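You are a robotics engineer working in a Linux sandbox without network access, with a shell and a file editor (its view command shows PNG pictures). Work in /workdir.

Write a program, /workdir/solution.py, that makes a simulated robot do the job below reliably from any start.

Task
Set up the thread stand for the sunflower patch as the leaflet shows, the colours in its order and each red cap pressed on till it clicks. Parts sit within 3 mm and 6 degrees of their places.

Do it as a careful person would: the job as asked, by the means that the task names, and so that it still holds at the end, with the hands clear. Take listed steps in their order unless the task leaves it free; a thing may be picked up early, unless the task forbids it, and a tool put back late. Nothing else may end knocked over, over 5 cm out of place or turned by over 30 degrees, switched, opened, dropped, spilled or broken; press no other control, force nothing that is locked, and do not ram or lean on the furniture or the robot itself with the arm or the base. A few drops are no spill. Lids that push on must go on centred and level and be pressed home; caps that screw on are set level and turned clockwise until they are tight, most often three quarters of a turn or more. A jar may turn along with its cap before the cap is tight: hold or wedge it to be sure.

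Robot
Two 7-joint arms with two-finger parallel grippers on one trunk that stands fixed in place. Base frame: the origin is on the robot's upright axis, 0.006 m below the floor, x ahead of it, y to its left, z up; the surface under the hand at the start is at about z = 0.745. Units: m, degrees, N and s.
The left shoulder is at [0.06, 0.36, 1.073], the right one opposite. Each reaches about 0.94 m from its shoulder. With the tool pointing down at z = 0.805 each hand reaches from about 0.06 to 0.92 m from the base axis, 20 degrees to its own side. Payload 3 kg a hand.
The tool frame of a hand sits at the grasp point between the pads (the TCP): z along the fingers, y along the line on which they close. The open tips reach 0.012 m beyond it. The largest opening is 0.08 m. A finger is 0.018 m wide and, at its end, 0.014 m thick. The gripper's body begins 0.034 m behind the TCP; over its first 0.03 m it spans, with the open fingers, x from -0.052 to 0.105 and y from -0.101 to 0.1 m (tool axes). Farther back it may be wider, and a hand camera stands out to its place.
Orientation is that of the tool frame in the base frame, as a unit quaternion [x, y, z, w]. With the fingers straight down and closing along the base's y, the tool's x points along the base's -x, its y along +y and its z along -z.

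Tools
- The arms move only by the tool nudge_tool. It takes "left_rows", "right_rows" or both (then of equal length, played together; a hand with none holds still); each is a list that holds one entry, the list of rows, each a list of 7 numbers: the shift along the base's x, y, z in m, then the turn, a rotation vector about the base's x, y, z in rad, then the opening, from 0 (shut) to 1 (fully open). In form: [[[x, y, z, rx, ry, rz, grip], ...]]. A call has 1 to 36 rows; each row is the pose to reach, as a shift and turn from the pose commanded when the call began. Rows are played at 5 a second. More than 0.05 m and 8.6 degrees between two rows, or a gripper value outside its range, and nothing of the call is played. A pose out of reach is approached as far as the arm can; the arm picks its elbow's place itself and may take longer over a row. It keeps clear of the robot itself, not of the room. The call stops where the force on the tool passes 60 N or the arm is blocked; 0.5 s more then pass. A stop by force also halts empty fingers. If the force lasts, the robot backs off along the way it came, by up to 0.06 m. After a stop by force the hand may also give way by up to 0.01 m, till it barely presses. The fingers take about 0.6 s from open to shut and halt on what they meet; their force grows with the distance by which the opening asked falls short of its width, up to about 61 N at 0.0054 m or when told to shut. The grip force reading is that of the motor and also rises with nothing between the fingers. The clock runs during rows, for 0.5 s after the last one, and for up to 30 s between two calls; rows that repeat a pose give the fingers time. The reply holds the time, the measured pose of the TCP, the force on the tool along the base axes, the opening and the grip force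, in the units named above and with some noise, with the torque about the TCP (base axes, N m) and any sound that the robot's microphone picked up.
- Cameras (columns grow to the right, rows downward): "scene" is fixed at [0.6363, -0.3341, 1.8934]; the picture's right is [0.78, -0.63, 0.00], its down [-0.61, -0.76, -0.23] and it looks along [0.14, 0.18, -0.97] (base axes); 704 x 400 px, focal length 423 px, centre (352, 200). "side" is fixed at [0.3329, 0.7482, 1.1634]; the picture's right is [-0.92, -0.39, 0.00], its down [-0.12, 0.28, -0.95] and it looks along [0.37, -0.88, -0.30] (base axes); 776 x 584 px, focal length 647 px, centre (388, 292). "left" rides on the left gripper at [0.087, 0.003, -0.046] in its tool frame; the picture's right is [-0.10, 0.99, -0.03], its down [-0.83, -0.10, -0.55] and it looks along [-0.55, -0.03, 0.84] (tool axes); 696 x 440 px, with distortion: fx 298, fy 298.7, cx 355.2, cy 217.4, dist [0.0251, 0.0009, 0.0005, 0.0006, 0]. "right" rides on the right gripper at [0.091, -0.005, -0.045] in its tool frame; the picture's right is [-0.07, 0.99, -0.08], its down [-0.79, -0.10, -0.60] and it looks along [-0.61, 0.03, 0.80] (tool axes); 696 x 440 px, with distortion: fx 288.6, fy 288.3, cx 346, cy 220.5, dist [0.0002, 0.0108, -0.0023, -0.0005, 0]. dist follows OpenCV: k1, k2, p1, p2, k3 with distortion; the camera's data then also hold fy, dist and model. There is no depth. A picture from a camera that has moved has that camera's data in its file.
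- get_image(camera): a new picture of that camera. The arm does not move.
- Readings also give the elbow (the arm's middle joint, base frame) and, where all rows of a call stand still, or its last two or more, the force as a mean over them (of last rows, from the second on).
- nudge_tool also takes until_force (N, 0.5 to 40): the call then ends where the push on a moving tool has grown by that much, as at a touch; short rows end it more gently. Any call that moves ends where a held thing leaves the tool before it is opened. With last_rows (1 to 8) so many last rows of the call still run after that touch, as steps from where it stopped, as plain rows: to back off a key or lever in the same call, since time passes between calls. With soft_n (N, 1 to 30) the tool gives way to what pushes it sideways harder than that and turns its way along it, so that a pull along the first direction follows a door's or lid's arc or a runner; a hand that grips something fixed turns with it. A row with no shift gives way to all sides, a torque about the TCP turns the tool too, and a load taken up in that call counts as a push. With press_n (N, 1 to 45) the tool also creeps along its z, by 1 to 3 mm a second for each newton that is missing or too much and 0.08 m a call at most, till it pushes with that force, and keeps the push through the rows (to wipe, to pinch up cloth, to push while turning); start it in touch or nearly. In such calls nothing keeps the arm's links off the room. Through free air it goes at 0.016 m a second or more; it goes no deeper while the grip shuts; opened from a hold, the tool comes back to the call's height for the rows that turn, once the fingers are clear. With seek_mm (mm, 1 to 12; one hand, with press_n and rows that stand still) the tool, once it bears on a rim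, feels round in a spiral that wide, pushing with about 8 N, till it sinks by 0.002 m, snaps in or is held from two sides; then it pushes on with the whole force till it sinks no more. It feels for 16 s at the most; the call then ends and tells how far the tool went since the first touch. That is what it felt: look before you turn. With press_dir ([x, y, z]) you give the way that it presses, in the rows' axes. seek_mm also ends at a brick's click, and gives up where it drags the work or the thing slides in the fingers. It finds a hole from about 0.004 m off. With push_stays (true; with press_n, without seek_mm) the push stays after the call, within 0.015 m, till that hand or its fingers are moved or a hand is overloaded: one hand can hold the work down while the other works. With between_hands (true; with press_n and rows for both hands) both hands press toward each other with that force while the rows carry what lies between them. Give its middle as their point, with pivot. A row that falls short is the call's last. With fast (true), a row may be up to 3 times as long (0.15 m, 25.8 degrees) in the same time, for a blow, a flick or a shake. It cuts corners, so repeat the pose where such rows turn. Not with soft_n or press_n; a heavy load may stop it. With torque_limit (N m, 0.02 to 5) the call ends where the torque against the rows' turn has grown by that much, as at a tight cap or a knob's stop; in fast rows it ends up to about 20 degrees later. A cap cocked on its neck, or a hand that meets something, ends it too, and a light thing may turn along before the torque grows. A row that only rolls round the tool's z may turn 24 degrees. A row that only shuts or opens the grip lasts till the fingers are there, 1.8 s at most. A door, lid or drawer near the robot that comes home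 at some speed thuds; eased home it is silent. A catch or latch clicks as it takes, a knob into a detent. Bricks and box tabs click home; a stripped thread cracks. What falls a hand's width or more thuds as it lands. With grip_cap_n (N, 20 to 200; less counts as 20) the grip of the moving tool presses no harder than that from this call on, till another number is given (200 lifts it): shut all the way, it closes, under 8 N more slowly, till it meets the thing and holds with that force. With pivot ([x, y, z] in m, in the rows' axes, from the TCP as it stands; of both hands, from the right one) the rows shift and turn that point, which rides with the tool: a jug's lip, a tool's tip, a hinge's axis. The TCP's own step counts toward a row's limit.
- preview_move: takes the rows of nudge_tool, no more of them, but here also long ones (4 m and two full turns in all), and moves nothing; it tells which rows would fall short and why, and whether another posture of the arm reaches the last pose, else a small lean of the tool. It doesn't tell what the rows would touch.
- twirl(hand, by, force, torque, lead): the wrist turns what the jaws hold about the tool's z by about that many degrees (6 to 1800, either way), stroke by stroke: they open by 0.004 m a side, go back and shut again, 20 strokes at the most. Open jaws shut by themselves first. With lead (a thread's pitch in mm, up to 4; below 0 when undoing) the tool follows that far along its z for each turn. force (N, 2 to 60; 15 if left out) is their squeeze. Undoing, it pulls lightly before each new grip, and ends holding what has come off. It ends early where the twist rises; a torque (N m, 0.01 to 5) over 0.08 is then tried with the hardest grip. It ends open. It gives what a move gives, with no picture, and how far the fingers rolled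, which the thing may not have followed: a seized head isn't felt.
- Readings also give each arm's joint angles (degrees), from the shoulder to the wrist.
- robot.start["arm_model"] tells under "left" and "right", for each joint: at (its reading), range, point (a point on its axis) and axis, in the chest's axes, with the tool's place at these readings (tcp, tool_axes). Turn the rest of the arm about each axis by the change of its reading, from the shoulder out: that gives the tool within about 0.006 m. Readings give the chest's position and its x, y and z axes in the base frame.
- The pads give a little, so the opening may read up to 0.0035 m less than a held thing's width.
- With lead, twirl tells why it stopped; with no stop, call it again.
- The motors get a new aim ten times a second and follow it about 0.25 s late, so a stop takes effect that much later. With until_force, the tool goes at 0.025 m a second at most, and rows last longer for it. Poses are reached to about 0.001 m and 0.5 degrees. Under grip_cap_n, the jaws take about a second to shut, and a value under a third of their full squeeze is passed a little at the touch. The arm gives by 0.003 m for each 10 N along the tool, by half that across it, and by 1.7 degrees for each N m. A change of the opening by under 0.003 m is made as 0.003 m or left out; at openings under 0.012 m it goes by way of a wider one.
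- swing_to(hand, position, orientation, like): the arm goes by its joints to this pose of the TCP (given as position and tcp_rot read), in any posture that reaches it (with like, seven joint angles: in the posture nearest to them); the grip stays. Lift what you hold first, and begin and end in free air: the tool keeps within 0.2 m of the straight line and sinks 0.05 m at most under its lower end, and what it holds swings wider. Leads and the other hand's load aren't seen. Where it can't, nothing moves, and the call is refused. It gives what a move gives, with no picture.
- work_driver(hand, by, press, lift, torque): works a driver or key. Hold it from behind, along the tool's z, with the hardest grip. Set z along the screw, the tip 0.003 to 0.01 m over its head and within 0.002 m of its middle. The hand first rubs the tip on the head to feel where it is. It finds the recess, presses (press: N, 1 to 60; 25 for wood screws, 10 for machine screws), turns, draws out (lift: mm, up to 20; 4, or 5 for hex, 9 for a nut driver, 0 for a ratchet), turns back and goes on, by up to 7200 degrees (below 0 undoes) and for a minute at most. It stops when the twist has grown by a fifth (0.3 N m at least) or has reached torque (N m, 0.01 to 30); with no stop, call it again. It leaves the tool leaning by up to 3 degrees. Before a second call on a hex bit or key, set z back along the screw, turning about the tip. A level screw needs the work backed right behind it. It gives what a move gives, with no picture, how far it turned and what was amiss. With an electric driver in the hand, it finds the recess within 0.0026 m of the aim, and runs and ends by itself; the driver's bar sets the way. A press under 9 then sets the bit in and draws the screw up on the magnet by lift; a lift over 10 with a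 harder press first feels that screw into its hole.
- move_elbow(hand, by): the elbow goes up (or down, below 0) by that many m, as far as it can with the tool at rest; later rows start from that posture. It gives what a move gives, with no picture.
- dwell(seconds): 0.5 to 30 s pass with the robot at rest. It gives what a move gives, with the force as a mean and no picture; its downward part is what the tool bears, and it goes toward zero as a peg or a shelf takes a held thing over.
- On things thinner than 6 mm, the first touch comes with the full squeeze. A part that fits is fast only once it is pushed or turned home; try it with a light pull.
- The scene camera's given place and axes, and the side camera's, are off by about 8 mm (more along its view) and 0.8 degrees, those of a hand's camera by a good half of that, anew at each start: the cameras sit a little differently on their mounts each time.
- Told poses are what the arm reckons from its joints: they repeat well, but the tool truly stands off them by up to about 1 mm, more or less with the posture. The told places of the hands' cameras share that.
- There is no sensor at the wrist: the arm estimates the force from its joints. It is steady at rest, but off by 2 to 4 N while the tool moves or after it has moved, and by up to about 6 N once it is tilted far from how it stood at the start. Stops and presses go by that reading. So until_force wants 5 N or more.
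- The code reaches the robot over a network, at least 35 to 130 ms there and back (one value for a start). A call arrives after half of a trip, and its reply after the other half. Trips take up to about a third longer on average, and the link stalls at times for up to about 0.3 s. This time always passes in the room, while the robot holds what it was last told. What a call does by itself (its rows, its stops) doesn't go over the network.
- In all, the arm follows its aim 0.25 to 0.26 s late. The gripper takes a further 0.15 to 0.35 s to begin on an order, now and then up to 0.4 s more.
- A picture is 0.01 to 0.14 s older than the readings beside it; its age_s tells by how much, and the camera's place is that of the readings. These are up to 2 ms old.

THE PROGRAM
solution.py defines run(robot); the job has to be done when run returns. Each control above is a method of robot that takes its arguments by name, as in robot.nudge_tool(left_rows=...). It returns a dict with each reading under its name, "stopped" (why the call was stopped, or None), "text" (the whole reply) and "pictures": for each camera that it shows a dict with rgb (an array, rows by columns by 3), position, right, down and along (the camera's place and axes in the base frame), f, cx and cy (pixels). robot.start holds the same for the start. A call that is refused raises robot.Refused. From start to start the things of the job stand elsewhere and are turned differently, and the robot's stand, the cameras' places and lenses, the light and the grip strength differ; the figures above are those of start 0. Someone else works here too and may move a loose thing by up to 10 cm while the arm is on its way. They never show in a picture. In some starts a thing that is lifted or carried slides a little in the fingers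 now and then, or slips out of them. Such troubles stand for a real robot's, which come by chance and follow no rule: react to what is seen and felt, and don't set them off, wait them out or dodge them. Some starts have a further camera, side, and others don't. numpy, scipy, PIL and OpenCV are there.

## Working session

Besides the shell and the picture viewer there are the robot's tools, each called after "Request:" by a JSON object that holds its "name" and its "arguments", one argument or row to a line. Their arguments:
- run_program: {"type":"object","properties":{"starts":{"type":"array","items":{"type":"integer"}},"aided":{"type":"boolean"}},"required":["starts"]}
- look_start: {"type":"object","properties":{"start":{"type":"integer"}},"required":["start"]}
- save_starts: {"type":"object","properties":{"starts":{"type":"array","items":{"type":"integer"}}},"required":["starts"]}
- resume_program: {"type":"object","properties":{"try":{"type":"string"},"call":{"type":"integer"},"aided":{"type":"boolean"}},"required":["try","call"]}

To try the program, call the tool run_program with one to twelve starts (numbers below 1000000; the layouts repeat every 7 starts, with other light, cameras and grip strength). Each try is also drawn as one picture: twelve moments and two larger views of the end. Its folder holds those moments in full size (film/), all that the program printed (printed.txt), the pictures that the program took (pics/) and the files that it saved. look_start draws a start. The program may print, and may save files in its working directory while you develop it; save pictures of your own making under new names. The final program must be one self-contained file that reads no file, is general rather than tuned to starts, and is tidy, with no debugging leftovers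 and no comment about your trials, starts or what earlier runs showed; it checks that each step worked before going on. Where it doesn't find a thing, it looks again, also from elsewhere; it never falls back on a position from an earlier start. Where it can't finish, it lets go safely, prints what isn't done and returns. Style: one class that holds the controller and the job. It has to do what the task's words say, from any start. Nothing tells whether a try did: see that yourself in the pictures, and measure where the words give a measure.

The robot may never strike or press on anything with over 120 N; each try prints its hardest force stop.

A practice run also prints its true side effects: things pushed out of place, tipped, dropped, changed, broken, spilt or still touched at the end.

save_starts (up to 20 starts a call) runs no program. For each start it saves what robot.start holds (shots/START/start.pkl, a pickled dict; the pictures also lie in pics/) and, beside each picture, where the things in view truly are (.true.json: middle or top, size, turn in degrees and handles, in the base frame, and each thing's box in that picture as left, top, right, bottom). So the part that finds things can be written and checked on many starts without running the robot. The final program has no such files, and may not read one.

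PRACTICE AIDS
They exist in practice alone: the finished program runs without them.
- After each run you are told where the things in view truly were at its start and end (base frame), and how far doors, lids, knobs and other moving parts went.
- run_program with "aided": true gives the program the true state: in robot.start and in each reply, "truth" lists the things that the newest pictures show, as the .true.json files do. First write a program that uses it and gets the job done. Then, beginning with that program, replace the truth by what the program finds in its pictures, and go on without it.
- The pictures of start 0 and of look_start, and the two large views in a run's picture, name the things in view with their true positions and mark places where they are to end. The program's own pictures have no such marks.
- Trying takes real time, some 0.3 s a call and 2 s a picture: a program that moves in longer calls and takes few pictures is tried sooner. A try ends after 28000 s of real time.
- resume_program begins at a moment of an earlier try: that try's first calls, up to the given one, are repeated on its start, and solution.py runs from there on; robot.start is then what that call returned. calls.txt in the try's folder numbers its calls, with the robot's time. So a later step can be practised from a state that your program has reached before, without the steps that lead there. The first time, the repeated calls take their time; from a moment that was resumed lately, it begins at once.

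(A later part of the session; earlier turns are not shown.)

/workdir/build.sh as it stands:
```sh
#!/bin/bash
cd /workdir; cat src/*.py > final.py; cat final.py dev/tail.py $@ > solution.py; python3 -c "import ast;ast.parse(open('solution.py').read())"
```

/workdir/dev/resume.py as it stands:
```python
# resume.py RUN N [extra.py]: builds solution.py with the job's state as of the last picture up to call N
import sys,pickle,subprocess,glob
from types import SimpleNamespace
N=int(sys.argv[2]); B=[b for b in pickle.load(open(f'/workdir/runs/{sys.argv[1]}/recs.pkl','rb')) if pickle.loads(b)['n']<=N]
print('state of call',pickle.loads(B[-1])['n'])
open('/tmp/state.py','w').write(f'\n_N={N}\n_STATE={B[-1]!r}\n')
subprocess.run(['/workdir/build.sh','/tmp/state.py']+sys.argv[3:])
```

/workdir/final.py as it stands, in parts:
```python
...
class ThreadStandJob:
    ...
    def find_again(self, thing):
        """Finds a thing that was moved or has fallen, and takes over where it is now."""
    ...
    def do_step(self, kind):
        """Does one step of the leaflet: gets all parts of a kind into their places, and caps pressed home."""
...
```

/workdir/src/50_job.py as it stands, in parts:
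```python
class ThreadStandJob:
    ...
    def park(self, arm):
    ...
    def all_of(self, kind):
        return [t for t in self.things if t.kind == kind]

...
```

```bash
cd /workdir && cat src/58_track.py src/90_run.py; tail -30 runs/021_start48/log.txt | cut -c1-260
```

```text
    # ------------------------------------------------------------ keeping track of things

    def riders(self, carrier):
        return [part for part in self.things if part.place and part.place.carrier is carrier]

    def update(self, thing, seen):
        """Takes over where a thing was seen on the ground plan; what sits on it goes along."""
        change = seen.R @ thing.R.T
        thing.p, thing.R = flat(seen.p) + thing.p * UP, yawed(bearing(change[:, 0])) @ thing.R
        for part in self.riders(thing):
            part.p, part.R = spot(thing, *part.place.at), yawed(bearing(change[:, 0])) @ part.R

    def measure(self, shot, thing):
        riders = self.riders(thing)
        return remeasure(shot, assembly(thing, riders), self.others(thing, *riders) + self.loads())

    def all_in_place(self, shot, wanted):
        """Measures the things around a wanted one, and searches for those that have gone; tells if none has."""
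        gone = []
        for thing in self.others():
            if not thing.place and thing.kind != "leaflet" and span(surface(thing), wanted.p).min() < 0.2:
                seen = self.measure(shot, thing)
                if thing is wanted or seen.support < 0.65: self.note("measure", thing.kind, (seen.p - thing.p) / MM, seen.support, seen.share)
                if seen.share > 0.5 or thing is wanted:
                    if seen.there and (thing is wanted or thing.kind in PARTS):
                        self.update(thing, seen)
                    elif seen.support < 0.4 or thing is wanted:
                        gone.append(thing)
        for thing in gone:
            self.find_again(thing)
        return not gone

    def free_places(self, kind):
        carriers = [self.stand] + (self.all_of("block") if kind == "mast" else [])
        return [place for carrier in carriers for place in places_on(carrier, kind) if not self.occupant(place)]

    def sightings(self, shots, thing, others, least):
        """Where the pictures show a thing of this kind that is not accounted for, the likeliest first."""
        if thing.kind in PARTS:
            guessed = [altered(thing, p=spot(place.carrier, *place.at), R=place.carrier.R)
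                       for place in self.free_places(thing.kind)]
        else:
            guessed = [pushed_aside(shots, assembly(thing, self.riders(thing)), others)]
        upright = detect(shots, thing.kind, self.table, self.size, others) if thing.kind != "mast" else []
        for seen in guessed + sorted(upright, key=lambda seen: span(seen.p, thing.p) - seen.support):
            if attested(shots, seen, others):
                yield right_way_up(shots, seen, others)
        if thing.kind in PARTS:
            yield from (seen for seen in find_fallen(shots, thing, others, self.table, guessed) if seen.evidence > least)

    def recognise(self, shots, thing, least=0.33):
        """A missing thing as the pictures show it, or None. least: the evidence needed if it has fallen over."""
        others = self.others(thing, *self.riders(thing))
        for seen in self.sightings(shots, thing, others, least) if shots else []:
            shares = thread_shares(shots, seen, others) if thing.kind == "reel" else None
            self.note("candidate", seen.p, lean(seen), getattr(seen, "evidence", None))
            if shares is None or colour_gaps(shares)[list(THREADS).index(thing.colour)] < 1.5:
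                return seen
        return None

    def search(self, thing):
        """Looks for a thing where it was last, then all over the table; in the end, weak evidence has to do."""
        targets = [np.array([x, y, 0]) for x in (0.6, 0.87) for y in (-0.5, -0.17, 0.17, 0.5)]
        targets = [thing.p] + sorted(targets, key=lambda target: span(target, thing.p))
        visited, views = [], []
        while targets:
            visited.append(flat(targets.pop(0)) + self.table * UP)
            views.append(self.look_around(visited[-1], 0.3))
            seen = self.recognise(views[-1], thing)
            if seen and span(seen.p, visited).min() < 0.13:
                return seen
            if seen:
                targets.insert(0, surface(seen).mean(0))
        return next(filter(None, (self.recognise(shots, thing, 0.18) for shots in views)), None)

    def find_again(self, thing):
        """Finds a thing that was moved or has fallen, and takes over where it is now."""
        thing.place, thing.presses = None, 0
        seen = self.search(thing)
        if seen is None:
            self.things = [other for other in self.things if other is not thing]
            if thing.kind != "reel" or thing.colour in self.order:
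                raise RuntimeError(f"a {thing.kind} was lost and not found again")
            return
        self.note("found again", thing.kind, thing.p, seen.p, lean(seen))
        if thing.kind not in PARTS:
            return self.update(thing, seen)
        thing.p, thing.R = seen.p, seen.R
        for place in self.free_places(thing.kind):
            if lean(thing) < 8 and np.linalg.norm(spot(place.carrier, *place.at) - thing.p) < 6 * MM:
                thing.place = place

    def search_hold(self, arm, shots):
        """Finds how a thing has slid in the fingers; the first picture is that of the hand that holds it.

        How far a mast has slid along itself hardly shows: that is left to touch.
        """
        tool, thing = shots[0], self.in_hand(arm)
        guessed = []
        for tip in np.arange(-30, 31, 1 if thing.kind in RODS else 3):
            R = turn(np.radians(tip) * tool.R[:, 1])
            for lift in (0, -0.02) if thing.kind == "reel" else (0,):
                guess = altered(thing, p=tool.p + R @ (thing.p + lift * thing.R[:, 2] - tool.p), R=R @ thing.R)
                axes = pad_axes(guess, tool.R).T[:1 if thing.kind == "mast" else 3:2]
                guessed.append(slide(shots, guess, [], 0.014, axes))
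        fitted = [fit_held(shots, guess) for guess in [thing] + sorted(guessed, key=lambda guess: -guess.score)[:5]]
        seen = max(fitted, key=lambda seen: seen.evidence + 0.04 * (seen is fitted[0]))
        self.note("hold", thing.kind, (middle(seen) - middle(thing)) / MM, np.degrees(Rotation.from_matrix(seen.R @ thing.R.T).as_rotvec() @ tool.R), fitted[0].evidence, seen.evidence, seen.support)
        arm.held = reseated(arm.held, seen, tool.p, tool.R)

    def measure_hold(self, arm, shot, in_doubt):
        """Finds how the held thing sits in the fingers. In doubt, the other hand looks from the side."""
        thing = self.in_hand(arm)
        seen = fit_held([shot], thing)
        self.note("own", thing.kind, (middle(seen) - middle(thing)) / MM, seen.support)
        if in_doubt or seen.support < 0.65 or thing.kind == "mast":  # its own hand sees a mast end on
            across = shot.R[:, 1] * np.sign(shot.R[1, 1] * arm.side)
            side = self.look_at(middle(thing), 0.3, across - 0.3 * UP, [self.partner(arm)])
            self.park(self.partner(arm))
            if side:
                return self.search_hold(arm, [self.look(arm), side])
        arm.held = reseated(arm.held, seen, shot.p, shot.R)

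    # ------------------------------------------------------------ the job

    def wanted(self, kind):
        """The places on the stand for a kind of part, in the order to fill them, each with the parts that suit it."""
        places = places_on(self.stand, kind)
        if kind == "mast":  # the far socket first: the near one may serve to pass a mast to the other hand
            places.sort(key=lambda place: -span(spot(self.stand, *place.at), self.block.p))
        return [(place, [t for t in self.all_of(kind) if kind != "reel" or t.colour == colour])
                for place, colour in zip(places, self.order)]

    def mounted(self, kind):
        return [part for place, parts in self.wanted(kind) for part in parts if part is self.occupant(place)]

    def first_plan(self, parts, place):
        """The plan to take one of the parts for a place, by the simplest means that will do; or None."""
        for planner, part in itertools.product((self.plan, self.plan_stopover, self.plan_rescue), parts):
            plan = (lean(part) < 8 or planner == self.plan_rescue) and planner(part, place)
            if plan:
                self.note("plan", part.kind, place.at[0], plan.arm.hand, plan.cost, plan.pose, "" if plan.place is place else "STOPOVER")
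                return plan
        return None

    def fill_next(self, kind):
        """Goes for the first free place that a part can be had for; tells if there is one. Fallen parts come first."""
        done = set()
        for place, parts in self.wanted(kind):
            if self.occupant(place):
                done |= {id(part) for part in parts if part is self.occupant(place)}
                continue
            parts = sorted((part for part in parts if id(part) not in done),
                           key=lambda part: (bool(part.place) and part.place.carrier is self.stand, -part.p[1]))
            fallen = [part for part in parts if not part.place and (lean(part) > 8 or part.p[2] > self.table + 5 * MM)]
            for choice in (fallen, parts):
                plan = self.first_plan(choice, place)
                if plan and self.take(plan):
                    self.deliver(plan.arm, plan.place)
                if plan or any(self.drag(part) for part in choice if not part.place):
                    return True
        return False

    def inspect(self, parts):
        """Looks at the stand, and searches for those parts that are not in their places on it; tells if all are."""
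        front = self.stand.R[:, 1]
        shots, unproven = [], list(parts)
        for sideways in (0, 0.6, -0.6):
            shot = unproven and self.look_at(self.stand.p + 0.05 * UP, 0.3, front + sideways * self.stand.R[:, 0] - UP, unlike=shots)
            if shot:
                if not self.all_in_place(shot, self.stand):
                    return False
                shots.append(shot)
                unproven = [part for part in unproven if not self.sits_home([shot], part)]
        gone = [part for part in unproven if self.sits_home(shots, part) is False]
        for part in gone:
            self.find_again(part)
        return not gone

    def do_step(self, kind):
        """Does one step of the leaflet: gets all parts of a kind into their places, and caps pressed home."""
        count = len(self.wanted(kind))
        for _ in range(4 * count + 9):
            loose = [cap for cap in self.mounted("cap") if not cap.clicked and cap.presses < 3]
            if loose:
                if loose[0].presses == 0 or self.inspect(loose):
                    loose[0].presses += 1
                    self.press_cap(loose[0])
            elif len(self.mounted(kind)) < count:
                if not self.fill_next(kind):
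                    break
            elif self.inspect(self.mounted(kind)):
                return
        raise RuntimeError(f"a {kind} could not be brought into its place")

    def report(self, steps_left):
        silent = [str(number) for number, place in enumerate(places_on(self.stand, "cap") if self.stand else [], 1)
                  if self.occupant(place) and not self.occupant(place).clicked]
        if steps_left:
            print("Not done: the steps for", ", ".join(steps_left))
        if silent:
            print("No click was heard from the cap on spindle", ", ".join(silent))
        if not steps_left and not silent:
            print("The thread stand is set up:", ", ".join(self.order))

    def run(self):
        steps_left = list(PARTS)
        try:
            shots = self.survey()
            self.name_reels(shots)
            self.order = self.read_leaflet(shots)
            while steps_left:
                self.do_step(steps_left[0])
                steps_left.pop(0)
        except (RuntimeError, self.robot.Refused) as problem:
            print("Stopped:", problem)
        self.report(steps_left)
        for arm in self.arms:
            if arm.held:
                self.lay_down(arm)
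        for arm in self.arms:
            self.park(arm)


def run(robot):
    ThreadStandJob(robot).run()
  #252 look left
[58] candidate [ 0.8378 -0.0762  0.7541] 87.6179 0.3700
[58] found again mast [ 0.8284 -0.055   0.7489] [ 0.8378 -0.0762  0.7541] 87.6179
[59] plan mast -92.0000 right 0.3562 [  0.8614  -0.3119   0.8781 -19.9912  28.      -0.    ] 
  #253 nudge l t=594.2 n=17 d=[-325.3  441.6  105.4]  -> [0.4499, 0.4805, 1.0491] F[-0.2, -1.3, -1.2] w0.0442/0.0 q[-6, -26, -8, 150, -14, 49, -125]  
  #254 nudge r t=598.3 n=14 d=[ 411.4  168.  -110.7]  -> [0.8614, -0.3117, 0.938] F[0.9, 0.3, -0.6] w0.0206/0.1 q[13, 43, -11, 82, -8, 28, -146]  
  #255 look right
[59] measure block [-0.4826 -0.1127 -0.0975] 0.8714 1.0000
  #256 nudge r t=601.8 n=13 d=[ -0.4  -0.1 -60. ] {'until_force': 9} -> [0.8614, -0.3117, 0.8778] F[1.1, -1.0, 0.9] w0.0206/0.1 q[13, 49, -11, 82, -10, 23, -144]  
  #257 nudge r t=603.2 n=2 d=[0. 0. 0.] {'grip_cap_n': 200} -> [0.8614, -0.3117, 0.8779] F[1.2, -1.1, 0.9] w0.0113/30.5 q[13, 49, -11, 82, -10, 23, -144]  
[59] gripped mast 11.3000 11.0150 [ 0.4594  0.2692 -0.1545]
  #258 nudge r t=605.2 n=7 d=[ 0.  0. 39.]  -> [0.8617, -0.3113, 0.9167] F[1.2, -0.3, -1.9] w0.0113/31.4 q[13, 45, -11, 82, -10, 27, -144]  
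  #259 nudge r t=610.7 n=23 d=[-48.2 353.   41.3]  -> [0.8131, 0.0415, 0.9582] F[1.0, -1.0, -0.3] w0.0113/30.5 q[31, 53, -2, 61, -14, 40, -145]  
  #260 look right
[59] measure stand [-0.53   -0.1575  0.5267] 0.8841 0.6527
[59] own mast [ 0.1511  0.3715 -0.0018] 0.6450
  #261 nudge l t=614.6 n=15 d=[ 330.3 -251.2  -23.5]  -> [0.7809, 0.2287, 1.0259] F[-0.7, 0.2, 0.2] w0.0442/0.1 q[1, 32, 0, 86, 51, 62, -103]  
  #262 look left
  #263 nudge l t=618.4 n=15 d=[-330.4  251.1   23.3]  -> [0.45, 0.4797, 1.0488] F[-0.8, -1.7, -1.4] w0.0442/0.3 q[-6, -26, -8, 150, -14, 49, -125]  
  #264 look right
[60] hold mast [ 1.1123  0.3166 -0.0089] [0.0156 0.6456 0.0091] 0.2116 0.2116 0.6050
  #265 nudge r t=619.6 n=1 d=[-1.1 -1.  -1.6]  -> [0.8118, 0.0404, 0.9567] F[1.9, -0.3, -0.4] w0.0113/31.5 q[31, 53, -3, 61, -14, 40, -145]  
  #266 nudge r t=625.0 n=24 d=[  0.   -0.  -69.7] {'until_force': 9} -> [0.8123, 0.0405, 0.8874] F[1.5, 0.2, 0.7] w0.0113/31.2 q[31, 59, -3, 61, -15, 35, -143]  
[60] down -0.6242 of 20.8905 early 0.0000 [0.3468 0.225 ]
  #267 nudge r t=626.5 n=2 d=[0. 0. 0.]  -> [0.812, 0.0403, 0.8875] F[0.7, 0.7, -0.2] w0.0174/0.0 q[31, 59, -3, 61, -15, 35, -143]  
  #268 nudge r t=628.1 n=5 d=[ 0.  0. 50.]  -> [0.8113, 0.0405, 0.937] F[1.4, -1.0, -1.4] w0.0174/0.1 q[30, 54, -2, 62, -15, 39, -144]  
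  #269 look right
[60] placed mast [0.0506 0.4836 1.4172] 0.2975 0.6842 0.8021
  #270 nudge r t=633.4 n=19 d=[-361.9 -520.3  111.8]  -> [0.4496, -0.48, 1.0489] F[0.2, -0.8, -0.5] w0.0174/0.0 q[14, -29, -28, 150, -26, 53, -116]  
cpu 61.1544
```

```bash
cd /workdir && cat > /tmp/e48.py <<'EOF'

def _experiment(job):
    mast=[m for m in job.all_of('mast') if not m.place][0]
    job.find_again(mast)
    job.do_step('mast'); job.do_step('bar')
    for a in job.arms: job.park(a)
EOF
python3 dev/resume.py 021_start48 252 /tmp/e48.py
```

```text
state of call 252
```

Request:
{"name": "resume_program", "arguments": {
  "try": "021_start48",
  "call": 252
}}

```text
start 48: the program ran to its end; ended at 1105 s after 204 calls; force stops 1, the hardest at 60 N; side effects: none; picture: runs/022_start48/film.png
truly, at the start (base frame, m): thread stand base middle [0.757, -0.036, 0.797], turned -105.0 degrees; reel seat middle [0.578, -0.272, 0.754], turned -94.0 degrees; yellow embroidery reel middle [0.937, 0.215, 0.778], turned -133.0 degrees; reel seat middle [0.569, -0.397, 0.754], turned -87.0 degrees; blue embroidery reel middle [0.849, 0.136, 0.778], turned -90.0 degrees; reel seat middle [0.688, -0.28, 0.754], turned -98.0 degrees; brown embroidery reel middle [0.617, 0.24, 0.778], turned -93.0 degrees; reel seat middle [0.636, -0.403, 0.754], turned -86.0 degrees; green embroidery reel middle [0.76, 0.216, 0.778], turned -117.0 degrees; guide mast middle [0.857, -0.256, 0.831], turned -146.0 degrees; guide mast middle [0.862, -0.313, 0.831], turned -177.0 degrees; thread guide bar middle [0.588, -0.081, 0.755], turned -99.0 degrees; reel cap middle [0.682, -0.21, 0.755], turned -121.0 degrees; reel cap middle [0.736, -0.215, 0.755], turned -143.0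 degrees; reel cap middle [0.751, -0.36, 0.755], turned -130.0 degrees; reel cap middle [0.861, -0.38, 0.755], turned -93.0 degrees
truly, at the end (base frame, m): thread stand base middle [0.757, -0.036, 0.797], turned -105.0 degrees; reel seat middle [0.759, 0.053, 0.771], turned -85.0 degrees; yellow embroidery reel middle [0.759, 0.053, 0.806], turned -164.0 degrees; reel seat middle [0.729, -0.058, 0.771], turned -52.0 degrees; blue embroidery reel middle [0.744, -0.002, 0.806], turned -60.0 degrees; reel seat middle [0.744, -0.002, 0.771], turned -56.0 degrees; brown embroidery reel middle [0.729, -0.058, 0.806], turned -70.0 degrees; reel seat middle [0.714, -0.113, 0.771], turned -40.0 degrees; green embroidery reel middle [0.714, -0.113, 0.806], turned -94.0 degrees; guide mast middle [0.813, 0.04, 0.84], turned -174.0 degrees; guide mast middle [0.864, -0.318, 0.831], turned -163.0 degrees; thread guide bar middle [0.588, -0.081, 0.755], turned -99.0 degrees; reel cap middle [0.759, 0.053, 0.842], turned -144.0 degrees; reel cap middle [0.744, -0.002, 0.842], turned -62.0 degrees; reel cap middle [0.729, -0.058, 0.842], turned -122.0 degrees; reel cap middle [0.714, -0.113, 0.842], turned -143.0 degrees
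~~~~~^^^^^
  File "solution.py", line 2248, in _experiment
    job.do_step('mast'); job.do_step('bar')
    ~~~~~~~~~~~^^^^^^^^
  File "solution.py", line 2141, in do_step
    raise RuntimeError(f"a {kind} could not be brought into its place")
RuntimeError: a mast could not be brought into its place
```

```bash
cd /workdir && grep -v "^  #" runs/022_start48/log.txt | cut -c1-220 | head -120
```

```text
[2] candidate [ 0.8395 -0.0753  0.7541] 87.4601 0.3574
[2] found again mast [ 0.8284 -0.055   0.7489] [ 0.8395 -0.0753  0.7541] 87.4601
[3] drag mast right [ 0.8358 -0.0605  0.7718 -0.     14.      0.    ] [-0.0029 -0.0799  0.    ]
[6] candidate [ 0.8522 -0.1151  0.7575] 90.0000 0.4189
[6] found again mast [ 0.8395 -0.0753  0.7541] [ 0.8522 -0.1151  0.7575] 90.0000
[7] plan mast -92.0000 right 6.4088 [   0.8524   -0.0933    0.7648 -290.6293   30.        0.    ] 
[8] measure stand [ 0.1218 -0.586   0.2696] 0.6404 0.5266
[8] measure block [0. 0. 0.] 0.0000 0.0000
[8] measure mast [2.0674 2.33   0.0239] 0.6872 1.0000
[8] gripped mast 10.4000 11.0150 [-0.2138 -0.2593 -0.0057]
[9] meeting 0.9969 [   0.62      0.        0.9489 -270.       60.      -30.    ] [  0.5983   0.0903   0.9868 139.2011 -20.9739  48.7187]
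[10] hold mast [ 1.0523  0.3162 -0.1473] [-0.23   -0.3378  0.3529] 0.0863 0.0863 0.4045
[10] gripped mast 11.2000 11.0150 [ 0.2625  0.3858 -0.418 ]
[10] measure stand [ 0.3208 -0.0355  0.7264] 0.8901 0.6912
[10] own mast [-0.1441  0.3475 -0.0049] 0.6889
[11] hold mast [-1.3647  0.7385 -0.0046] [-0.1669  0.5454 -0.0821] 0.2551 0.3543 0.8202
[11] down -0.3305 of 20.8905 early 0.0000 [-0.1492  0.02  ]
[11] placed mast [0.1199 0.4967 2.2963] 0.2482 0.7619 0.8163
[11] plan mast 92.0000 right 0.3566 [  0.8614  -0.3119   0.8781 -19.9912  28.      -0.    ] 
[11] measure block [-0.2083  0.1817 -0.0836] 0.9085 1.0000
[11] gripped mast 11.3000 11.0150 [ 0.3547 -0.1279  0.3455]
[11] LOST mast [  0.8609  -0.3111   0.9164 -19.5507  28.0489   0.137 ]
[18] candidate [ 1.1169 -0.7663  0.7537] 66.5930 0.3670
[21] candidate [ 0.8612 -0.3117  0.7565] 0.0000 None
[21] found again mast [ 0.8606 -0.3107  0.7489] [ 0.8612 -0.3117  0.7565] 0.0000
[21] plan mast 92.0000 right 0.0997 [  0.8612  -0.3117   0.8781 -14.869   28.      -0.    ] 
[22] measure block [-0.3585 -0.3381  0.0751] 0.4981 1.0000
[24] candidate [ 0.8596 -0.2838  0.7489] 0.0000 0.6766
[24] found again block [ 0.8587 -0.2833  0.7489] [ 0.8596 -0.2838  0.7489] 0.0000
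[24] plan mast 92.0000 right 0.0985 [  0.862   -0.3121   0.8781 -15.1939  28.      -0.    ] 
[24] measure block [-1.0863  0.6988 -0.0792] 0.4633 1.0000
[27] candidate [ 0.8595 -0.284   0.7489] 0.0000 0.6706
[27] found again block [ 0.8596 -0.2838  0.7489] [ 0.8595 -0.284   0.7489] 0.0000
[27] plan mast 92.0000 right 0.0988 [  0.862   -0.3123   0.8781 -15.1245  28.      -0.    ] 
[27] measure block [-1.2198  0.7226 -0.1545] 0.4525 1.0000
[29] candidate [ 0.8595 -0.2836  0.7489] 0.0000 0.6853
[29] found again block [ 0.8595 -0.284   0.7489] [ 0.8595 -0.2836  0.7489] 0.0000
[30] plan mast 92.0000 right 0.0982 [  0.8619  -0.312    0.8781 -15.2522  28.      -0.    ] 
[30] measure block [-0.8504  0.4375 -0.0497] 0.4634 1.0000
[32] candidate [ 0.8595 -0.2837  0.7489] 0.0000 0.6853
[32] found again block [ 0.8595 -0.2836  0.7489] [ 0.8595 -0.2837  0.7489] 0.0000
[32] plan mast 92.0000 right 0.0987 [  0.8619  -0.3121   0.8781 -15.1252  28.      -0.    ] 
[32] measure block [-1.2412  0.5389 -0.0884] 0.4574 1.0000
[35] candidate [ 0.8596 -0.2838  0.7489] 0.0000 0.6820
[35] found again block [ 0.8595 -0.2837  0.7489] [ 0.8596 -0.2838  0.7489] 0.0000
[35] plan mast 92.0000 right 0.0986 [  0.862   -0.3121   0.8781 -15.1614  28.      -0.    ] 
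[35] measure block [-1.2433  0.7482 -0.1143] 0.4761 1.0000
[38] candidate [ 0.8597 -0.2837  0.7489] 0.0000 0.6950
[38] found again block [ 0.8596 -0.2838  0.7489] [ 0.8597 -0.2837  0.7489] 0.0000
[38] plan mast 92.0000 right 0.0987 [  0.8621  -0.312    0.8781 -15.137   28.      -0.    ] 
[38] measure block [-1.4328  0.5295 -0.0735] 0.4852 1.0000
[40] candidate [ 0.8595 -0.2837  0.7489] 0.0000 0.6706
[40] found again block [ 0.8597 -0.2837  0.7489] [ 0.8595 -0.2837  0.7489] 0.0000
[40] plan mast 92.0000 right 0.0987 [  0.8619  -0.3121   0.8781 -15.142   28.      -0.    ] 
[41] measure block [-1.0121  0.4466 -0.0327] 0.4935 1.0000
[43] candidate [ 0.8593 -0.2838  0.749 ] 0.0000 0.6706
[43] found again block [ 0.8595 -0.2837  0.7489] [ 0.8593 -0.2838  0.749 ] 0.0000
[43] plan mast 92.0000 right 0.0984 [  0.8617  -0.3122   0.8781 -15.2078  28.      -0.    ] 
[43] measure block [-0.8469  0.6128  0.0157] 0.5054 1.0000
[46] candidate [ 0.8595 -0.2838  0.7489] 0.0000 0.6761
[46] found again block [ 0.8593 -0.2838  0.7489] [ 0.8595 -0.2838  0.7489] 0.0000
[46] plan mast 92.0000 right 0.0987 [  0.8619  -0.3121   0.8781 -15.1525  28.      -0.    ] 
[46] measure block [-1.1289  0.6079 -0.0567] 0.4955 1.0000
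[49] candidate [ 0.8594 -0.2838  0.7489] 0.0000 0.6805
[49] found again block [ 0.8595 -0.2838  0.7489] [ 0.8594 -0.2838  0.7489] 0.0000
[49] plan mast 92.0000 right 0.0980 [  0.8617  -0.3122   0.8781 -15.3172  28.      -0.    ] 
[49] measure block [-1.0299  0.0387  0.0098] 0.5027 1.0000
[51] candidate [ 0.8592 -0.284   0.7489] 0.0000 0.6806
[51] found again block [ 0.8594 -0.2838  0.7489] [ 0.8592 -0.284   0.7489] 0.0000
[51] plan mast 92.0000 right 0.0983 [  0.8616  -0.3124   0.8781 -15.2608  28.      -0.    ] 
[51] measure block [-0.8781  0.7825 -0.1363] 0.4590 1.0000
[54] candidate [ 0.8592 -0.284   0.7489] 0.0000 0.6809
[54] found again block [ 0.8592 -0.284   0.7489] [ 0.8592 -0.284   0.7489] 0.0000
[54] plan mast 92.0000 right 0.0992 [  0.8616  -0.3123   0.8781 -15.0339  28.      -0.    ] 
[54] measure block [-0.8372  0.436  -0.0106] 0.4933 1.0000
[57] candidate [ 0.8593 -0.2837  0.7489] 0.0000 0.6841
[57] found again block [ 0.8592 -0.284   0.7489] [ 0.8593 -0.2837  0.7489] 0.0000
[57] plan mast 92.0000 right 0.0985 [  0.8617  -0.3121   0.8781 -15.1991  28.      -0.    ] 
[57] measure block [-1.1307  0.5715 -0.1861] 0.4785 1.0000
[59] candidate [ 0.8592 -0.2838  0.7489] 0.0000 0.6706
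[59] found again block [ 0.8593 -0.2837  0.7489] [ 0.8592 -0.2838  0.7489] 0.0000
Traceback (most recent call last):
  File "solution.py", line 2229, in run
    if '_experiment' in globals(): _experiment(job)
                                   ~~~~~~~~~~~^^^^^
  File "solution.py", line 2248, in _experiment
    job.do_step('mast'); job.do_step('bar')
    ~~~~~~~~~~~^^^^^^^^
  File "solution.py", line 2141, in do_step
    raise RuntimeError(f"a {kind} could not be brought into its place")
RuntimeError: a mast could not be brought into its place

cpu 59.7328
```

```bash
cd /workdir && cat dev/show.sh dev/pics.py dev/at.py dev/mc.py dev/ed.py; cat dev/lib.py
```

```text
#!/bin/bash
# show.sh RUN lo hi [width]
awk -v lo=$2 -v hi=$3 '/^  #/{n=substr($1,2)+0} n>=lo && n<=hi' runs/$1/log.txt | sed 's/  */ /g; s/t=[0-9.]* //; s/nudge //' | cut -c1-${4:-200}
# pics.py kinds RUN:n,n ... : pictures with the believed outlines
import sys; sys.path.insert(0,'dev')
from lib import *
ims=[]
for a in sys.argv[2:]:
    run,ns=a.split(':'); R=recs(run)
    for n in ns.split(','):
        r=[r for r in R if r.n==int(n)][0]; held=[x.held.thing for x in r.arms if x.held]
        T=[t for t in r.things if not any(t is h for h in held)]
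        ims.append(draw(r.shot,[t for t in T if t.kind in sys.argv[1]],1,T))
mont(ims,2)
import sys; sys.path.insert(0,'/workdir/dev')
from lib import *
_R={}
def at(run,*ns):
    """job with the state of the last picture, and the shots"""
    R=_R.setdefault(run,None) or recs(run); _R[run]=R
    G=[r for r in R if r.n in ns]; job=ThreadStandJob.__new__(ThreadStandJob); vars(job).update(G[-1].state)
    job.note=lambda *w:print('   ',*w)
    return job,[g.shot for g in G]
def poser(job,shots):
    job.in_hand=lambda arm: carried(arm.held,arm.aim[:3],attitude(arm.aim))
import sys; sys.path.insert(0,'dev')
from at import *
def setup(run,kind):
    R=recs(run); 
    for r in R:
        job=ThreadStandJob.__new__(ThreadStandJob); vars(job).update(r.state); job.note=lambda *w:None
        if job.order and len(job.mounted(kind))==(1 if kind!='bar' else 0) and any(a.held and a.held.thing.kind==kind for a in job.arms): break
    arm=next(a for a in job.arms if a.held); t=arm.held.thing; arm.held=None
    for x in job.things: x.shape=SHAPES[x.kind]
    place=next(p for p,parts in job.wanted(kind) if not job.occupant(p))
    return job,t,place
def can(job,t,place): return bool(lean(t)<8 and job.plan(t,place) or job.plan_rescue(t,place))
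def drop(job,t):
    l=(middle(t)-job.stand.p)@job.stand.R/MM/job.size
    z=job.table+(KIT.plate_h*MM*job.size if abs(l[0])<KIT.plate_x and abs(l[1])<KIT.plate_y else 0)
    t.p=t.p+(z-surface(t)[:,2].min())*UP
if __name__=='__main__':
  run,kind=sys.argv[1:3]; job,t,place=setup(run,kind); pull=0; job.update(job.stand,altered(job.stand,p=job.stand.p-[pull,0,0])); print(run,kind,job.stand.p,bearing(job.stand.R[:,0]))
  for y in (100,80,45,30,15,0,-22,-50):
    row=''
    for x in (-150,-118,-60,-30,0,30,60,118,150):
        t.R=np.eye(3); t.p=spot(job.stand,x,y,0)+np.array([pull,0,0])*(y>56); drop(job,t)
        if inside(surface(t)+0.5*MM*UP,job.others(t),0).any(): row+=' '; continue
        c='.'
        for k in range(3):
            if can(job,t,place): break
            pl=job.plan_drag(t) if k<2 else None
            if not pl: c='X' if k==0 else 'x'; break
            t.p=t.p+pl.way; drop(job,t); c=str(k+1)
        row+=c
    print('%4d'%y,row,flush=True)
def sub(f,a,b,n=1):
    s=open(f).read(); assert s.count(a)>=1,(f,a); s=s.replace(a,b) if n==0 else s.replace(a,b,n); open(f,'w').write(s)
def between(f,a,b,new):
    s=open(f).read(); i=s.index(a); j=s.index(b,i+1) if b else len(s); open(f,'w').write(s[:i]+new+s[j:])
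HD,G,V,D,F,A,J,P,T,H,RN=['src/'+n+'.py' for n in('10_head','20_geometry','30_vision','35_detect','37_fallen','40_arm','50_job','55_plan','58_track','60_handle','90_run')]
import glob,pickle,sys,json,time
sys.path.insert(0,'/workdir/dev')
from mont import mont
for _f in sorted(glob.glob('/workdir/src/*.py')): pass
exec(compile(''.join(open(f).read() for f in sorted(glob.glob('/workdir/src/*.py'))),'/workdir/final.py','exec'))
np.set_printoptions(suppress=True,linewidth=200,precision=4)
def draw(shot,things,scale=2,others=None,crop=None,fingers=False):
    im=cv2.resize(np.clip(shot.rgb[:,:,::-1],0,255).astype(np.uint8),None,fx=scale,fy=scale,interpolation=cv2.INTER_CUBIC)
    for t in things:
        e=visible_outline(shot,t,[o for o in (things if others is None else others) if o is not t])
        for u in e.pixels: cv2.circle(im,tuple(np.round(((u+.5)*scale-.5)*16).astype(int)),12,(255,0,255) if t.kind!='cap' else (0,255,0),-1,cv2.LINE_AA,4)
    if fingers:
        for f in shot.fingers:
            f=altered(f,shape=[altered(s,tone=0) for s in f.shape])
            for u in project(shot,outline(f,shot.eye)[0]): cv2.circle(im,tuple(np.round((u+.5)*scale-.5).astype(int)),1,(0,255,255),-1)
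    if crop is not None:
        c,w=crop; u=((project(shot,np.array(c))+.5)*scale).astype(int); w=int(w*scale)
        im=cv2.getRectSubPix(im,(2*w,2*w),(float(u[0]),float(u[1])))
    return im
def recs(run):
    if not run.startswith('/'): run=sorted(glob.glob('/workdir/runs/'+run))[-1]
    R=[pickle.loads(b) for b in pickle.load(open(run+'/recs.pkl','rb'))]
    F=sorted([f for f in glob.glob(run+'/pics/*.png') if not f.split('/')[-1].startswith('000_') and ('left' in f or 'right' in f)],key=lambda f:int(f.split('/')[-1].split('_')[0]))
    if len(F)!=len(R): print('pics',len(F),'recs',len(R)); F=F[len(F)-len(R):]
    out=[]
    for r,f in zip(R,F):
        r['shot'].rgb=cv2.GaussianBlur(cv2.imread(f)[:,:,::-1].astype(np.float32),(0,0),0.8); r['file']=f
        out.append(SimpleNamespace(**r,**r['state']))
    return out
def truth(n):
    out={}
    for f in glob.glob(f'/workdir/shots/{n}/pics/*.true.json'):
        for o in json.load(open(f))['things']: out[o['name'],tuple(o['centre'])]=o
    return list(out.values())
```

```bash
cd /workdir && grep -n "passes\|force on\|60 N\|stopped" runs/022_start48/log.txt | head; python3 dev/odd.py runs/022_start48 | cut -c1-260 | head -20; grep -n "look\|measure block" runs/022_start48/log.txt | sed -n 14,50p
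```

```text
14:  #265 nudge r t=624.6 n=10 d=[  0.    0.2 -28. ] {'until_force': 6} -> [0.8365, -0.0606, 0.7716] F[0.9, 0.0, 0.0] w0.0/24.4 q[22, 75, -1, 45, -5, 47, -154] stopped in row 10 (right hand): the force on the tool changed by as much as was asked; the commanded pose now lies on the row's line, as far along as the tool got ["stopped in row 10 (right hand): the force on the tool changed by as much as was asked; the commanded pose now lies on the row's line, as far along as the tool got"]
78:  #311 nudge r t=745.3 n=7 d=[ 0.  0. 39.]  -> [0.8608, -0.3108, 0.9164] F[0.0, -0.9, -1.8] w0.0/22.3 q[-1, 45, 6, 82, -30, 29, -134] stopped in row 7 (right hand): the held thing left the tool; the commanded pose is now the measured one ['stopped in row 7 (right hand): the held thing left the tool; the commanded pose is now the measured one']
== 022_start48 #262 found again mast [ 0.828 -0.055 0.748] [ 0.839 -0.075 0.754] 87.460 | #262 drag mast right [ 0.835 -0.060 0.771 -0. 14. 0. ] [-0.002 -0.079 0. ] | #274 found again mast [ 0.839 -0.075 0.754] [ 0.852 -0.115 0.757] 90.000 | #274 plan mast r c
68:  #305 look left
73:  #308 look right
74:[11] measure block [-0.2083  0.1817 -0.0836] 0.9085 1.0000
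83:  #315 look right
85:  #317 look right
87:  #319 look right
89:  #321 look right
91:  #323 look right
93:  #325 look right
95:  #327 look right
97:  #329 look right
99:  #331 look right
102:  #333 look right
104:  #335 look right
106:  #337 look right
109:  #340 look right
111:  #342 look right
113:  #344 look right
118:  #346 look right
119:[22] measure block [-0.3585 -0.3381  0.0751] 0.4981 1.0000
121:  #348 look right
123:  #350 look right
125:  #352 look right
130:  #354 look right
131:[24] measure block [-1.0863  0.6988 -0.0792] 0.4633 1.0000
133:  #356 look right
135:  #358 look right
137:  #360 look right
142:  #362 look right
143:[27] measure block [-1.2198  0.7226 -0.1545] 0.4525 1.0000
145:  #364 look right
147:  #366 look right
149:  #368 look right
154:  #370 look right
155:[30] measure block [-0.8504  0.4375 -0.0497] 0.4634 1.0000
157:  #372 look right
159:  #374 look right
```

```bash
cd /workdir && cat src/30_vision.py; grep -n "def remeasure" -A22 src/*.py; grep -n "def attested" -A16 src/*.py;  grep -n "def assembly" -A16 src/*.py
```

```text
# ---------------------------------------------------------------- measuring in pictures

def make_shot(picture, hand=None):
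    """A picture with its camera. 'fingers' lists what of the robot is in the way."""
    axes = Rotation.from_matrix(np.stack([picture[k] for k in ("right", "down", "along")], 1)).as_matrix()
    return SimpleNamespace(
        rgb=cv2.GaussianBlur(np.asarray(picture["rgb"], np.float32), (0, 0), 0.8), hand=hand,
        eye=np.array(picture["position"], float), axes=axes, dist=picture.get("dist", np.zeros(5)),
        focal=np.array([picture["f"], picture.get("fy", picture["f"])]),
        centre=np.array([picture["cx"], picture["cy"]]) - 0.5, fingers=[], slack=7 * MM)


def distort(shot, xy):
    k1, k2, p1, p2, k3 = shot.dist
    x, y = np.moveaxis(np.clip(xy, -3, 3), -1, 0)
    r2 = np.minimum(x * x + y * y, 3.5)
    gain = 1 + r2 * (k1 + r2 * (k2 + r2 * k3))
    return np.stack([x * gain + 2 * p1 * x * y + p2 * (r2 + 2 * x * x),
                     y * gain + 2 * p2 * x * y + p1 * (r2 + 2 * y * y)], -1)


def project(shot, points):
    seen = (points - shot.eye) @ shot.axes
    return distort(shot, seen[..., :2] / np.maximum(seen[..., 2:], 1e-4)) * shot.focal + shot.centre


def rays(shot, pixels):
    goal = (pixels - shot.centre) / shot.focal
    xy = goal
    for _ in range(8):
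        xy = xy + 0.85 * (goal - distort(shot, xy))
    return np.concatenate([xy, np.ones_like(xy[..., :1])], -1) @ shot.axes.T


def at_height(shot, pixels, z):
    ray = rays(shot, pixels)
    return shot.eye + ray * (z - shot.eye[2]) / np.minimum(ray[..., 2:], -1e-3)


def in_frame(shot, pixels, border=3):
    return ((pixels >= border) & (pixels <= np.array(shot.rgb.shape[1::-1]) - 1 - border)).all(-1)


def sample(image, pixels):
    grid = np.asarray(pixels, np.float32)
    values = cv2.remap(image, grid.reshape(len(grid), -1, 2), None, cv2.INTER_LINEAR, borderMode=cv2.BORDER_REPLICATE)
    return values.reshape(grid.shape[:-1] + image.shape[2:])


def in_sight(shot, points, others=()):
    return (in_frame(shot, project(shot, points)) & ~hidden(shot.eye, points, shot.fingers, shot.slack)
            & ~hidden(shot.eye, points, others, 1.5 * MM))


def visible_outline(shot, thing, others):
    """The part of a thing's outline that a picture shows, with its pixels and their outward normals."""
    columns = outline(thing, shot.eye)
    own = ~hidden(shot.eye, columns[0], [thing], -0.3 * MM)
    shown = own & in_sight(shot, columns[0], others)
    points, tangent, outward, tone, weight = (column[shown] for column in columns)
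    pixels = project(shot, points)
    normal = unit(project(shot, points + 1e-4 * tangent) - pixels)[:, ::-1] * [1, -1]
    normal *= np.sign(((project(shot, points + 1e-4 * outward) - pixels) * normal).sum(1))[:, None]
    return SimpleNamespace(shot=shot, points=points, pixels=pixels, normal=normal, tone=tone, weight=weight,
                           share=shown.sum() / max(own.sum(), 1))


def contrast(step, tone):
    """How well colour steps (inside less outside; points first, colours last) agree with the tones."""
    shape = (len(tone),) + (1,) * (step.ndim - 2)
    return np.where((tone == ANY).reshape(shape), 0.6 * np.linalg.norm(step, axis=-1),
                    (step * TONES[tone].reshape(shape + (3,))).sum(-1))


def slide(shots, thing, others, reach, axes=((1, 0, 0), (0, 1, 0))):
    """The thing shifted along one or two axes, by up to reach, to where its outline has the best 'score'."""
    edges = [e for e in (visible_outline(shot, thing, others) for shot in shots) if len(e.points) >= 12]
    if not edges:
        return altered(thing, score=0.0)
    pixel_sizes = [np.linalg.norm(e.points.mean(0) - e.shot.eye) / e.shot.focal[0] for e in edges]
    step = max(1.3 * min(pixel_sizes), reach / (18 if len(axes) > 1 else 80))
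    ticks = np.arange(-int(reach / step), int(reach / step) + 1) * step
    shifts = np.array(list(itertools.product(ticks, repeat=len(axes)))) @ axes
    score = 0
    for edge, pixel_size in zip(edges, pixel_sizes):
        keep = slice(None, None, 1 + len(edge.points) // 150)
        pixels, rgb = project(edge.shot, edge.points[keep, None] + shifts), edge.shot.rgb
        across = edge.normal[keep, None] * max(step / pixel_size, 1.3)
        strength = contrast(sample(rgb, pixels - across) - sample(rgb, pixels + across), edge.tone[keep])
        score += (strength / (abs(strength) + 20)).sum(0) / (len(pixels) + 10) / len(shots)
    return altered(thing, p=thing.p + shifts[score.argmax()], score=score.max())


def find_edges(shot, thing, others, reach):
    """For each outline point: how many pixels outward the picture's edge lies, and how clear it is."""
    edge = visible_outline(shot, thing, others)
    if len(edge.points) < 6:
        return None
    ticks = np.arange(-reach - 1.5, reach + 1.51, 0.5)
    line = edge.pixels[:, None] + ticks[:, None] * edge.normal[:, None]
    along = edge.normal[:, None, ::-1] * [1, -1]
    profile = sum(sample(shot.rgb, line + t * along) for t in (-1, 0, 1)) / 3
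    strength = contrast(profile[:, :-4] - profile[:, 4:], edge.tone)
    before, here, after, ticks = strength[:, :-2], strength[:, 1:-1], strength[:, 2:], ticks[3:-3]
    merit = np.where((here >= before) & (here > after), np.maximum(here, 0), 0) * np.exp(-0.7 * (ticks / reach) ** 2)
    best = np.arange(len(merit)), merit.argmax(1)
    bend = np.minimum(before[best] - 2 * here[best] + after[best], -1e-6)
    edge.offset = ticks[best[1]] + np.clip(0.25 * (before[best] - after[best]) / bend, -0.25, 0.25)
    edge.clear = np.where(merit[best] > 0, np.clip((here[best] - 2.5) / 10, 0, 1), 0)
    edge.slope = np.stack([((project(shot, edge.points + 1e-4 * axis) - edge.pixels) * edge.normal).sum(1) / 1e-4
                           for axis in np.eye(3)], 1)
    return edge


def robust_solve(jacobian, offset, weight, stiffness, drift, width):
    """The step that explains most offsets, with a prior that pulls the drift so far back to zero."""
    step = np.zeros(jacobian.shape[1])
    for scale in np.geomspace(max(width, 0.5), max(width / 6, 0.4), 6):
        w = weight / (1 + ((offset - jacobian @ step) / scale) ** 2) ** 2
        step = np.linalg.solve(jacobian.T @ (jacobian * w[:, None]) + np.diag(stiffness),
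                               jacobian.T @ (w * offset) - stiffness * drift)
    return step


def fit(shots, thing, others, freedom, reaches=(5, 3, 2), pivot=None, frame=None):
    """The thing fitted to the pictures' edges.

    It tells which 'share' of its outline is in sight, the 'support' that this finds, and the 'evidence' of both.
    freedom: expected shift (mm) along and turn (degrees) about the frame's axes, and change of size (%).
    """
    frame = np.eye(3) if frame is None else frame
    pivot = thing.p if pivot is None else pivot
    sigma = np.concatenate([np.multiply(freedom[:3], MM), np.radians(freedom[3:6]), [freedom[6] / 100]])
    drift = np.zeros(7)
    thing = altered(thing, support=0.0, share=0.0, evidence=0.0)
    for reach in reaches:
        edges = [e for e in (find_edges(shot, thing, others, reach) for shot in shots) if e]
        if not edges:
            break
        slope, points, offset, clear, weight = (np.concatenate([getattr(e, name) for e in edges])
                                                for name in ("slope", "points", "offset", "clear", "weight"))
        arm = points - pivot
        jacobian = np.hstack([slope @ frame, np.cross(arm, slope) @ frame, (arm * slope).sum(1)[:, None]])
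        step = robust_solve(jacobian, offset, clear * weight, (sigma + 1e-8) ** -2, drift, reach)
        drift += step
        R = turn(frame @ step[3:6])
        found = (abs(offset - jacobian @ step) < 1.0) * np.minimum(3 * clear, 1)
        thing = altered(thing, p=pivot + frame @ step[:3] + R @ (thing.p - pivot) * (1 + step[6]), R=R @ thing.R,
                        size=thing.size * (1 + step[6]), support=np.average(found, weights=weight),
                        share=max(e.share for e in edges))
        thing.evidence = (thing.support - CHANCE_SUPPORT) * sum(e.share for e in edges) / len(shots)
        pivot = pivot + frame @ step[:3]
    return thing


src/35_detect.py:74:def remeasure(shot, thing, others):
src/35_detect.py-75-    """A thing as a picture shows it at or very near a given place, and whether it is 'there' at all."""
src/35_detect.py-76-    turns = thing.kind in ("stand", "bar", "block") or 10 < lean(thing) < 170
src/35_detect.py-77-    seen = fit([shot], slide([shot], thing, others, 3 * MM), others, (3, 3, 0.7, 0.1, 0.1, 2 * turns, 0), (4, 3, 2))
src/35_detect.py-78-    return altered(seen, there=seen.support > (0.35 if thing.kind == "mast" else 0.55))
src/35_detect.py-79-
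src/35_detect.py-80-
src/35_detect.py-81-def pushed_aside(shots, thing, others):
src/35_detect.py-82-    """A large thing, which may be partly covered, where its outline fits best around its last place."""
src/35_detect.py-83-    guessed = [slide(shots, altered(thing, R=yawed(angle) @ thing.R), others, 0.11) for angle in range(-24, 25, 3)]
src/35_detect.py-84-    fitted = [fit(shots, slide(shots, guess, others, 8 * MM), others, freedom_on_table(thing.kind), (8, 5, 3))
src/35_detect.py-85-              for guess in [thing] + sorted(guessed, key=lambda guess: -guess.score)[:4]]
src/35_detect.py-86-    return max(fitted, key=lambda seen: seen.evidence)
src/35_detect.py-87-
src/35_detect.py-88-
src/35_detect.py-89-def attested(shots, thing, others):
src/35_detect.py-90-    """Whether pictures, each of which may be a little off, show a thing at a given place."""
src/35_detect.py-91-    views = [remeasure(shot, thing, others) for shot in shots]
src/35_detect.py-92-    evidence, share = np.mean([(view.evidence, view.share) for view in views], 0)
src/35_detect.py-93-    return share > 0.1 and evidence > max(share, 0.3) * (0.25 if thing.kind in RODS else 0.35)
src/35_detect.py-94-
src/35_detect.py-95-
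src/35_detect.py-96-def detect(shots, kind, table, size, others=()):
src/35_detect.py:89:def attested(shots, thing, others):
src/35_detect.py-90-    """Whether pictures, each of which may be a little off, show a thing at a given place."""
src/35_detect.py-91-    views = [remeasure(shot, thing, others) for shot in shots]
src/35_detect.py-92-    evidence, share = np.mean([(view.evidence, view.share) for view in views], 0)
src/35_detect.py-93-    return share > 0.1 and evidence > max(share, 0.3) * (0.25 if thing.kind in RODS else 0.35)
src/35_detect.py-94-
src/35_detect.py-95-
src/35_detect.py-96-def detect(shots, kind, table, size, others=()):
src/35_detect.py-97-    """The things of a kind that stand on the table, best first: seen very clearly, or in several pictures."""
src/35_detect.py-98-    groups = []
src/35_detect.py-99-    for shot in shots:
src/35_detect.py-100-        for guess in guesses(shot, kind, table, size):
src/35_detect.py-101-            seen = fit([shot], slide([shot], guess, others, 8 * MM), others, freedom_on_table(kind))
src/35_detect.py-102-            if seen.support > 0.55 and seen.share > 0.5:
src/35_detect.py-103-                group = next((g for g in groups if span(g[0][1].p, seen.p) < 0.02), None)
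src/35_detect.py-104-                if group is None:
src/35_detect.py-105-                    groups.append(group := [])
src/20_geometry.py:139:def assembly(carrier, parts):
src/20_geometry.py-140-    """A carrier and the parts in its places as one thing."""
src/20_geometry.py-141-    return altered(carrier, shape=carrier.shape + [altered(solid, mid=solid.mid + np.multiply(part.place.at, MM))
src/20_geometry.py-142-                                                   for part in parts for solid in part.shape])
src/20_geometry.py-143-
src/20_geometry.py-144-
src/20_geometry.py-145-def finger_shape(opening):
src/20_geometry.py-146-    """Both fingers in the tool frame."""
src/20_geometry.py-147-    y = opening / 2 / MM
src/20_geometry.py-148-    return [solid for s in (1, -1) for solid in (
src/20_geometry.py-149-        box(9, 7.5, -9, 12, y=s * (y + 7.5)), box(10, 8.5, -22, -9, y=s * (y + 13.5)),
src/20_geometry.py-150-        box(11, 13.5, -44, -22, y=s * (y + 13.5)))]
src/20_geometry.py-151-
src/20_geometry.py-152-
src/20_geometry.py-153-def pack(things):
src/20_geometry.py-154-    """All solids of some things as arrays: middle, axes, half sizes, roundness."""
src/20_geometry.py-155-    rows = [(t.p + t.R @ s.mid * t.size, t.R, (s.half - 0.4 * s.fillet) * t.size, s.round)
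```

```bash
cd /workdir && python3 dev/pics.py block,mast 022_start48:308,346 2>&1 | tail -3; ls -la v/a.jpg
```

```text
pics 88 recs 85
-rw-r--r-- 1 agent agent 78762 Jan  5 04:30 v/a.jpg
```

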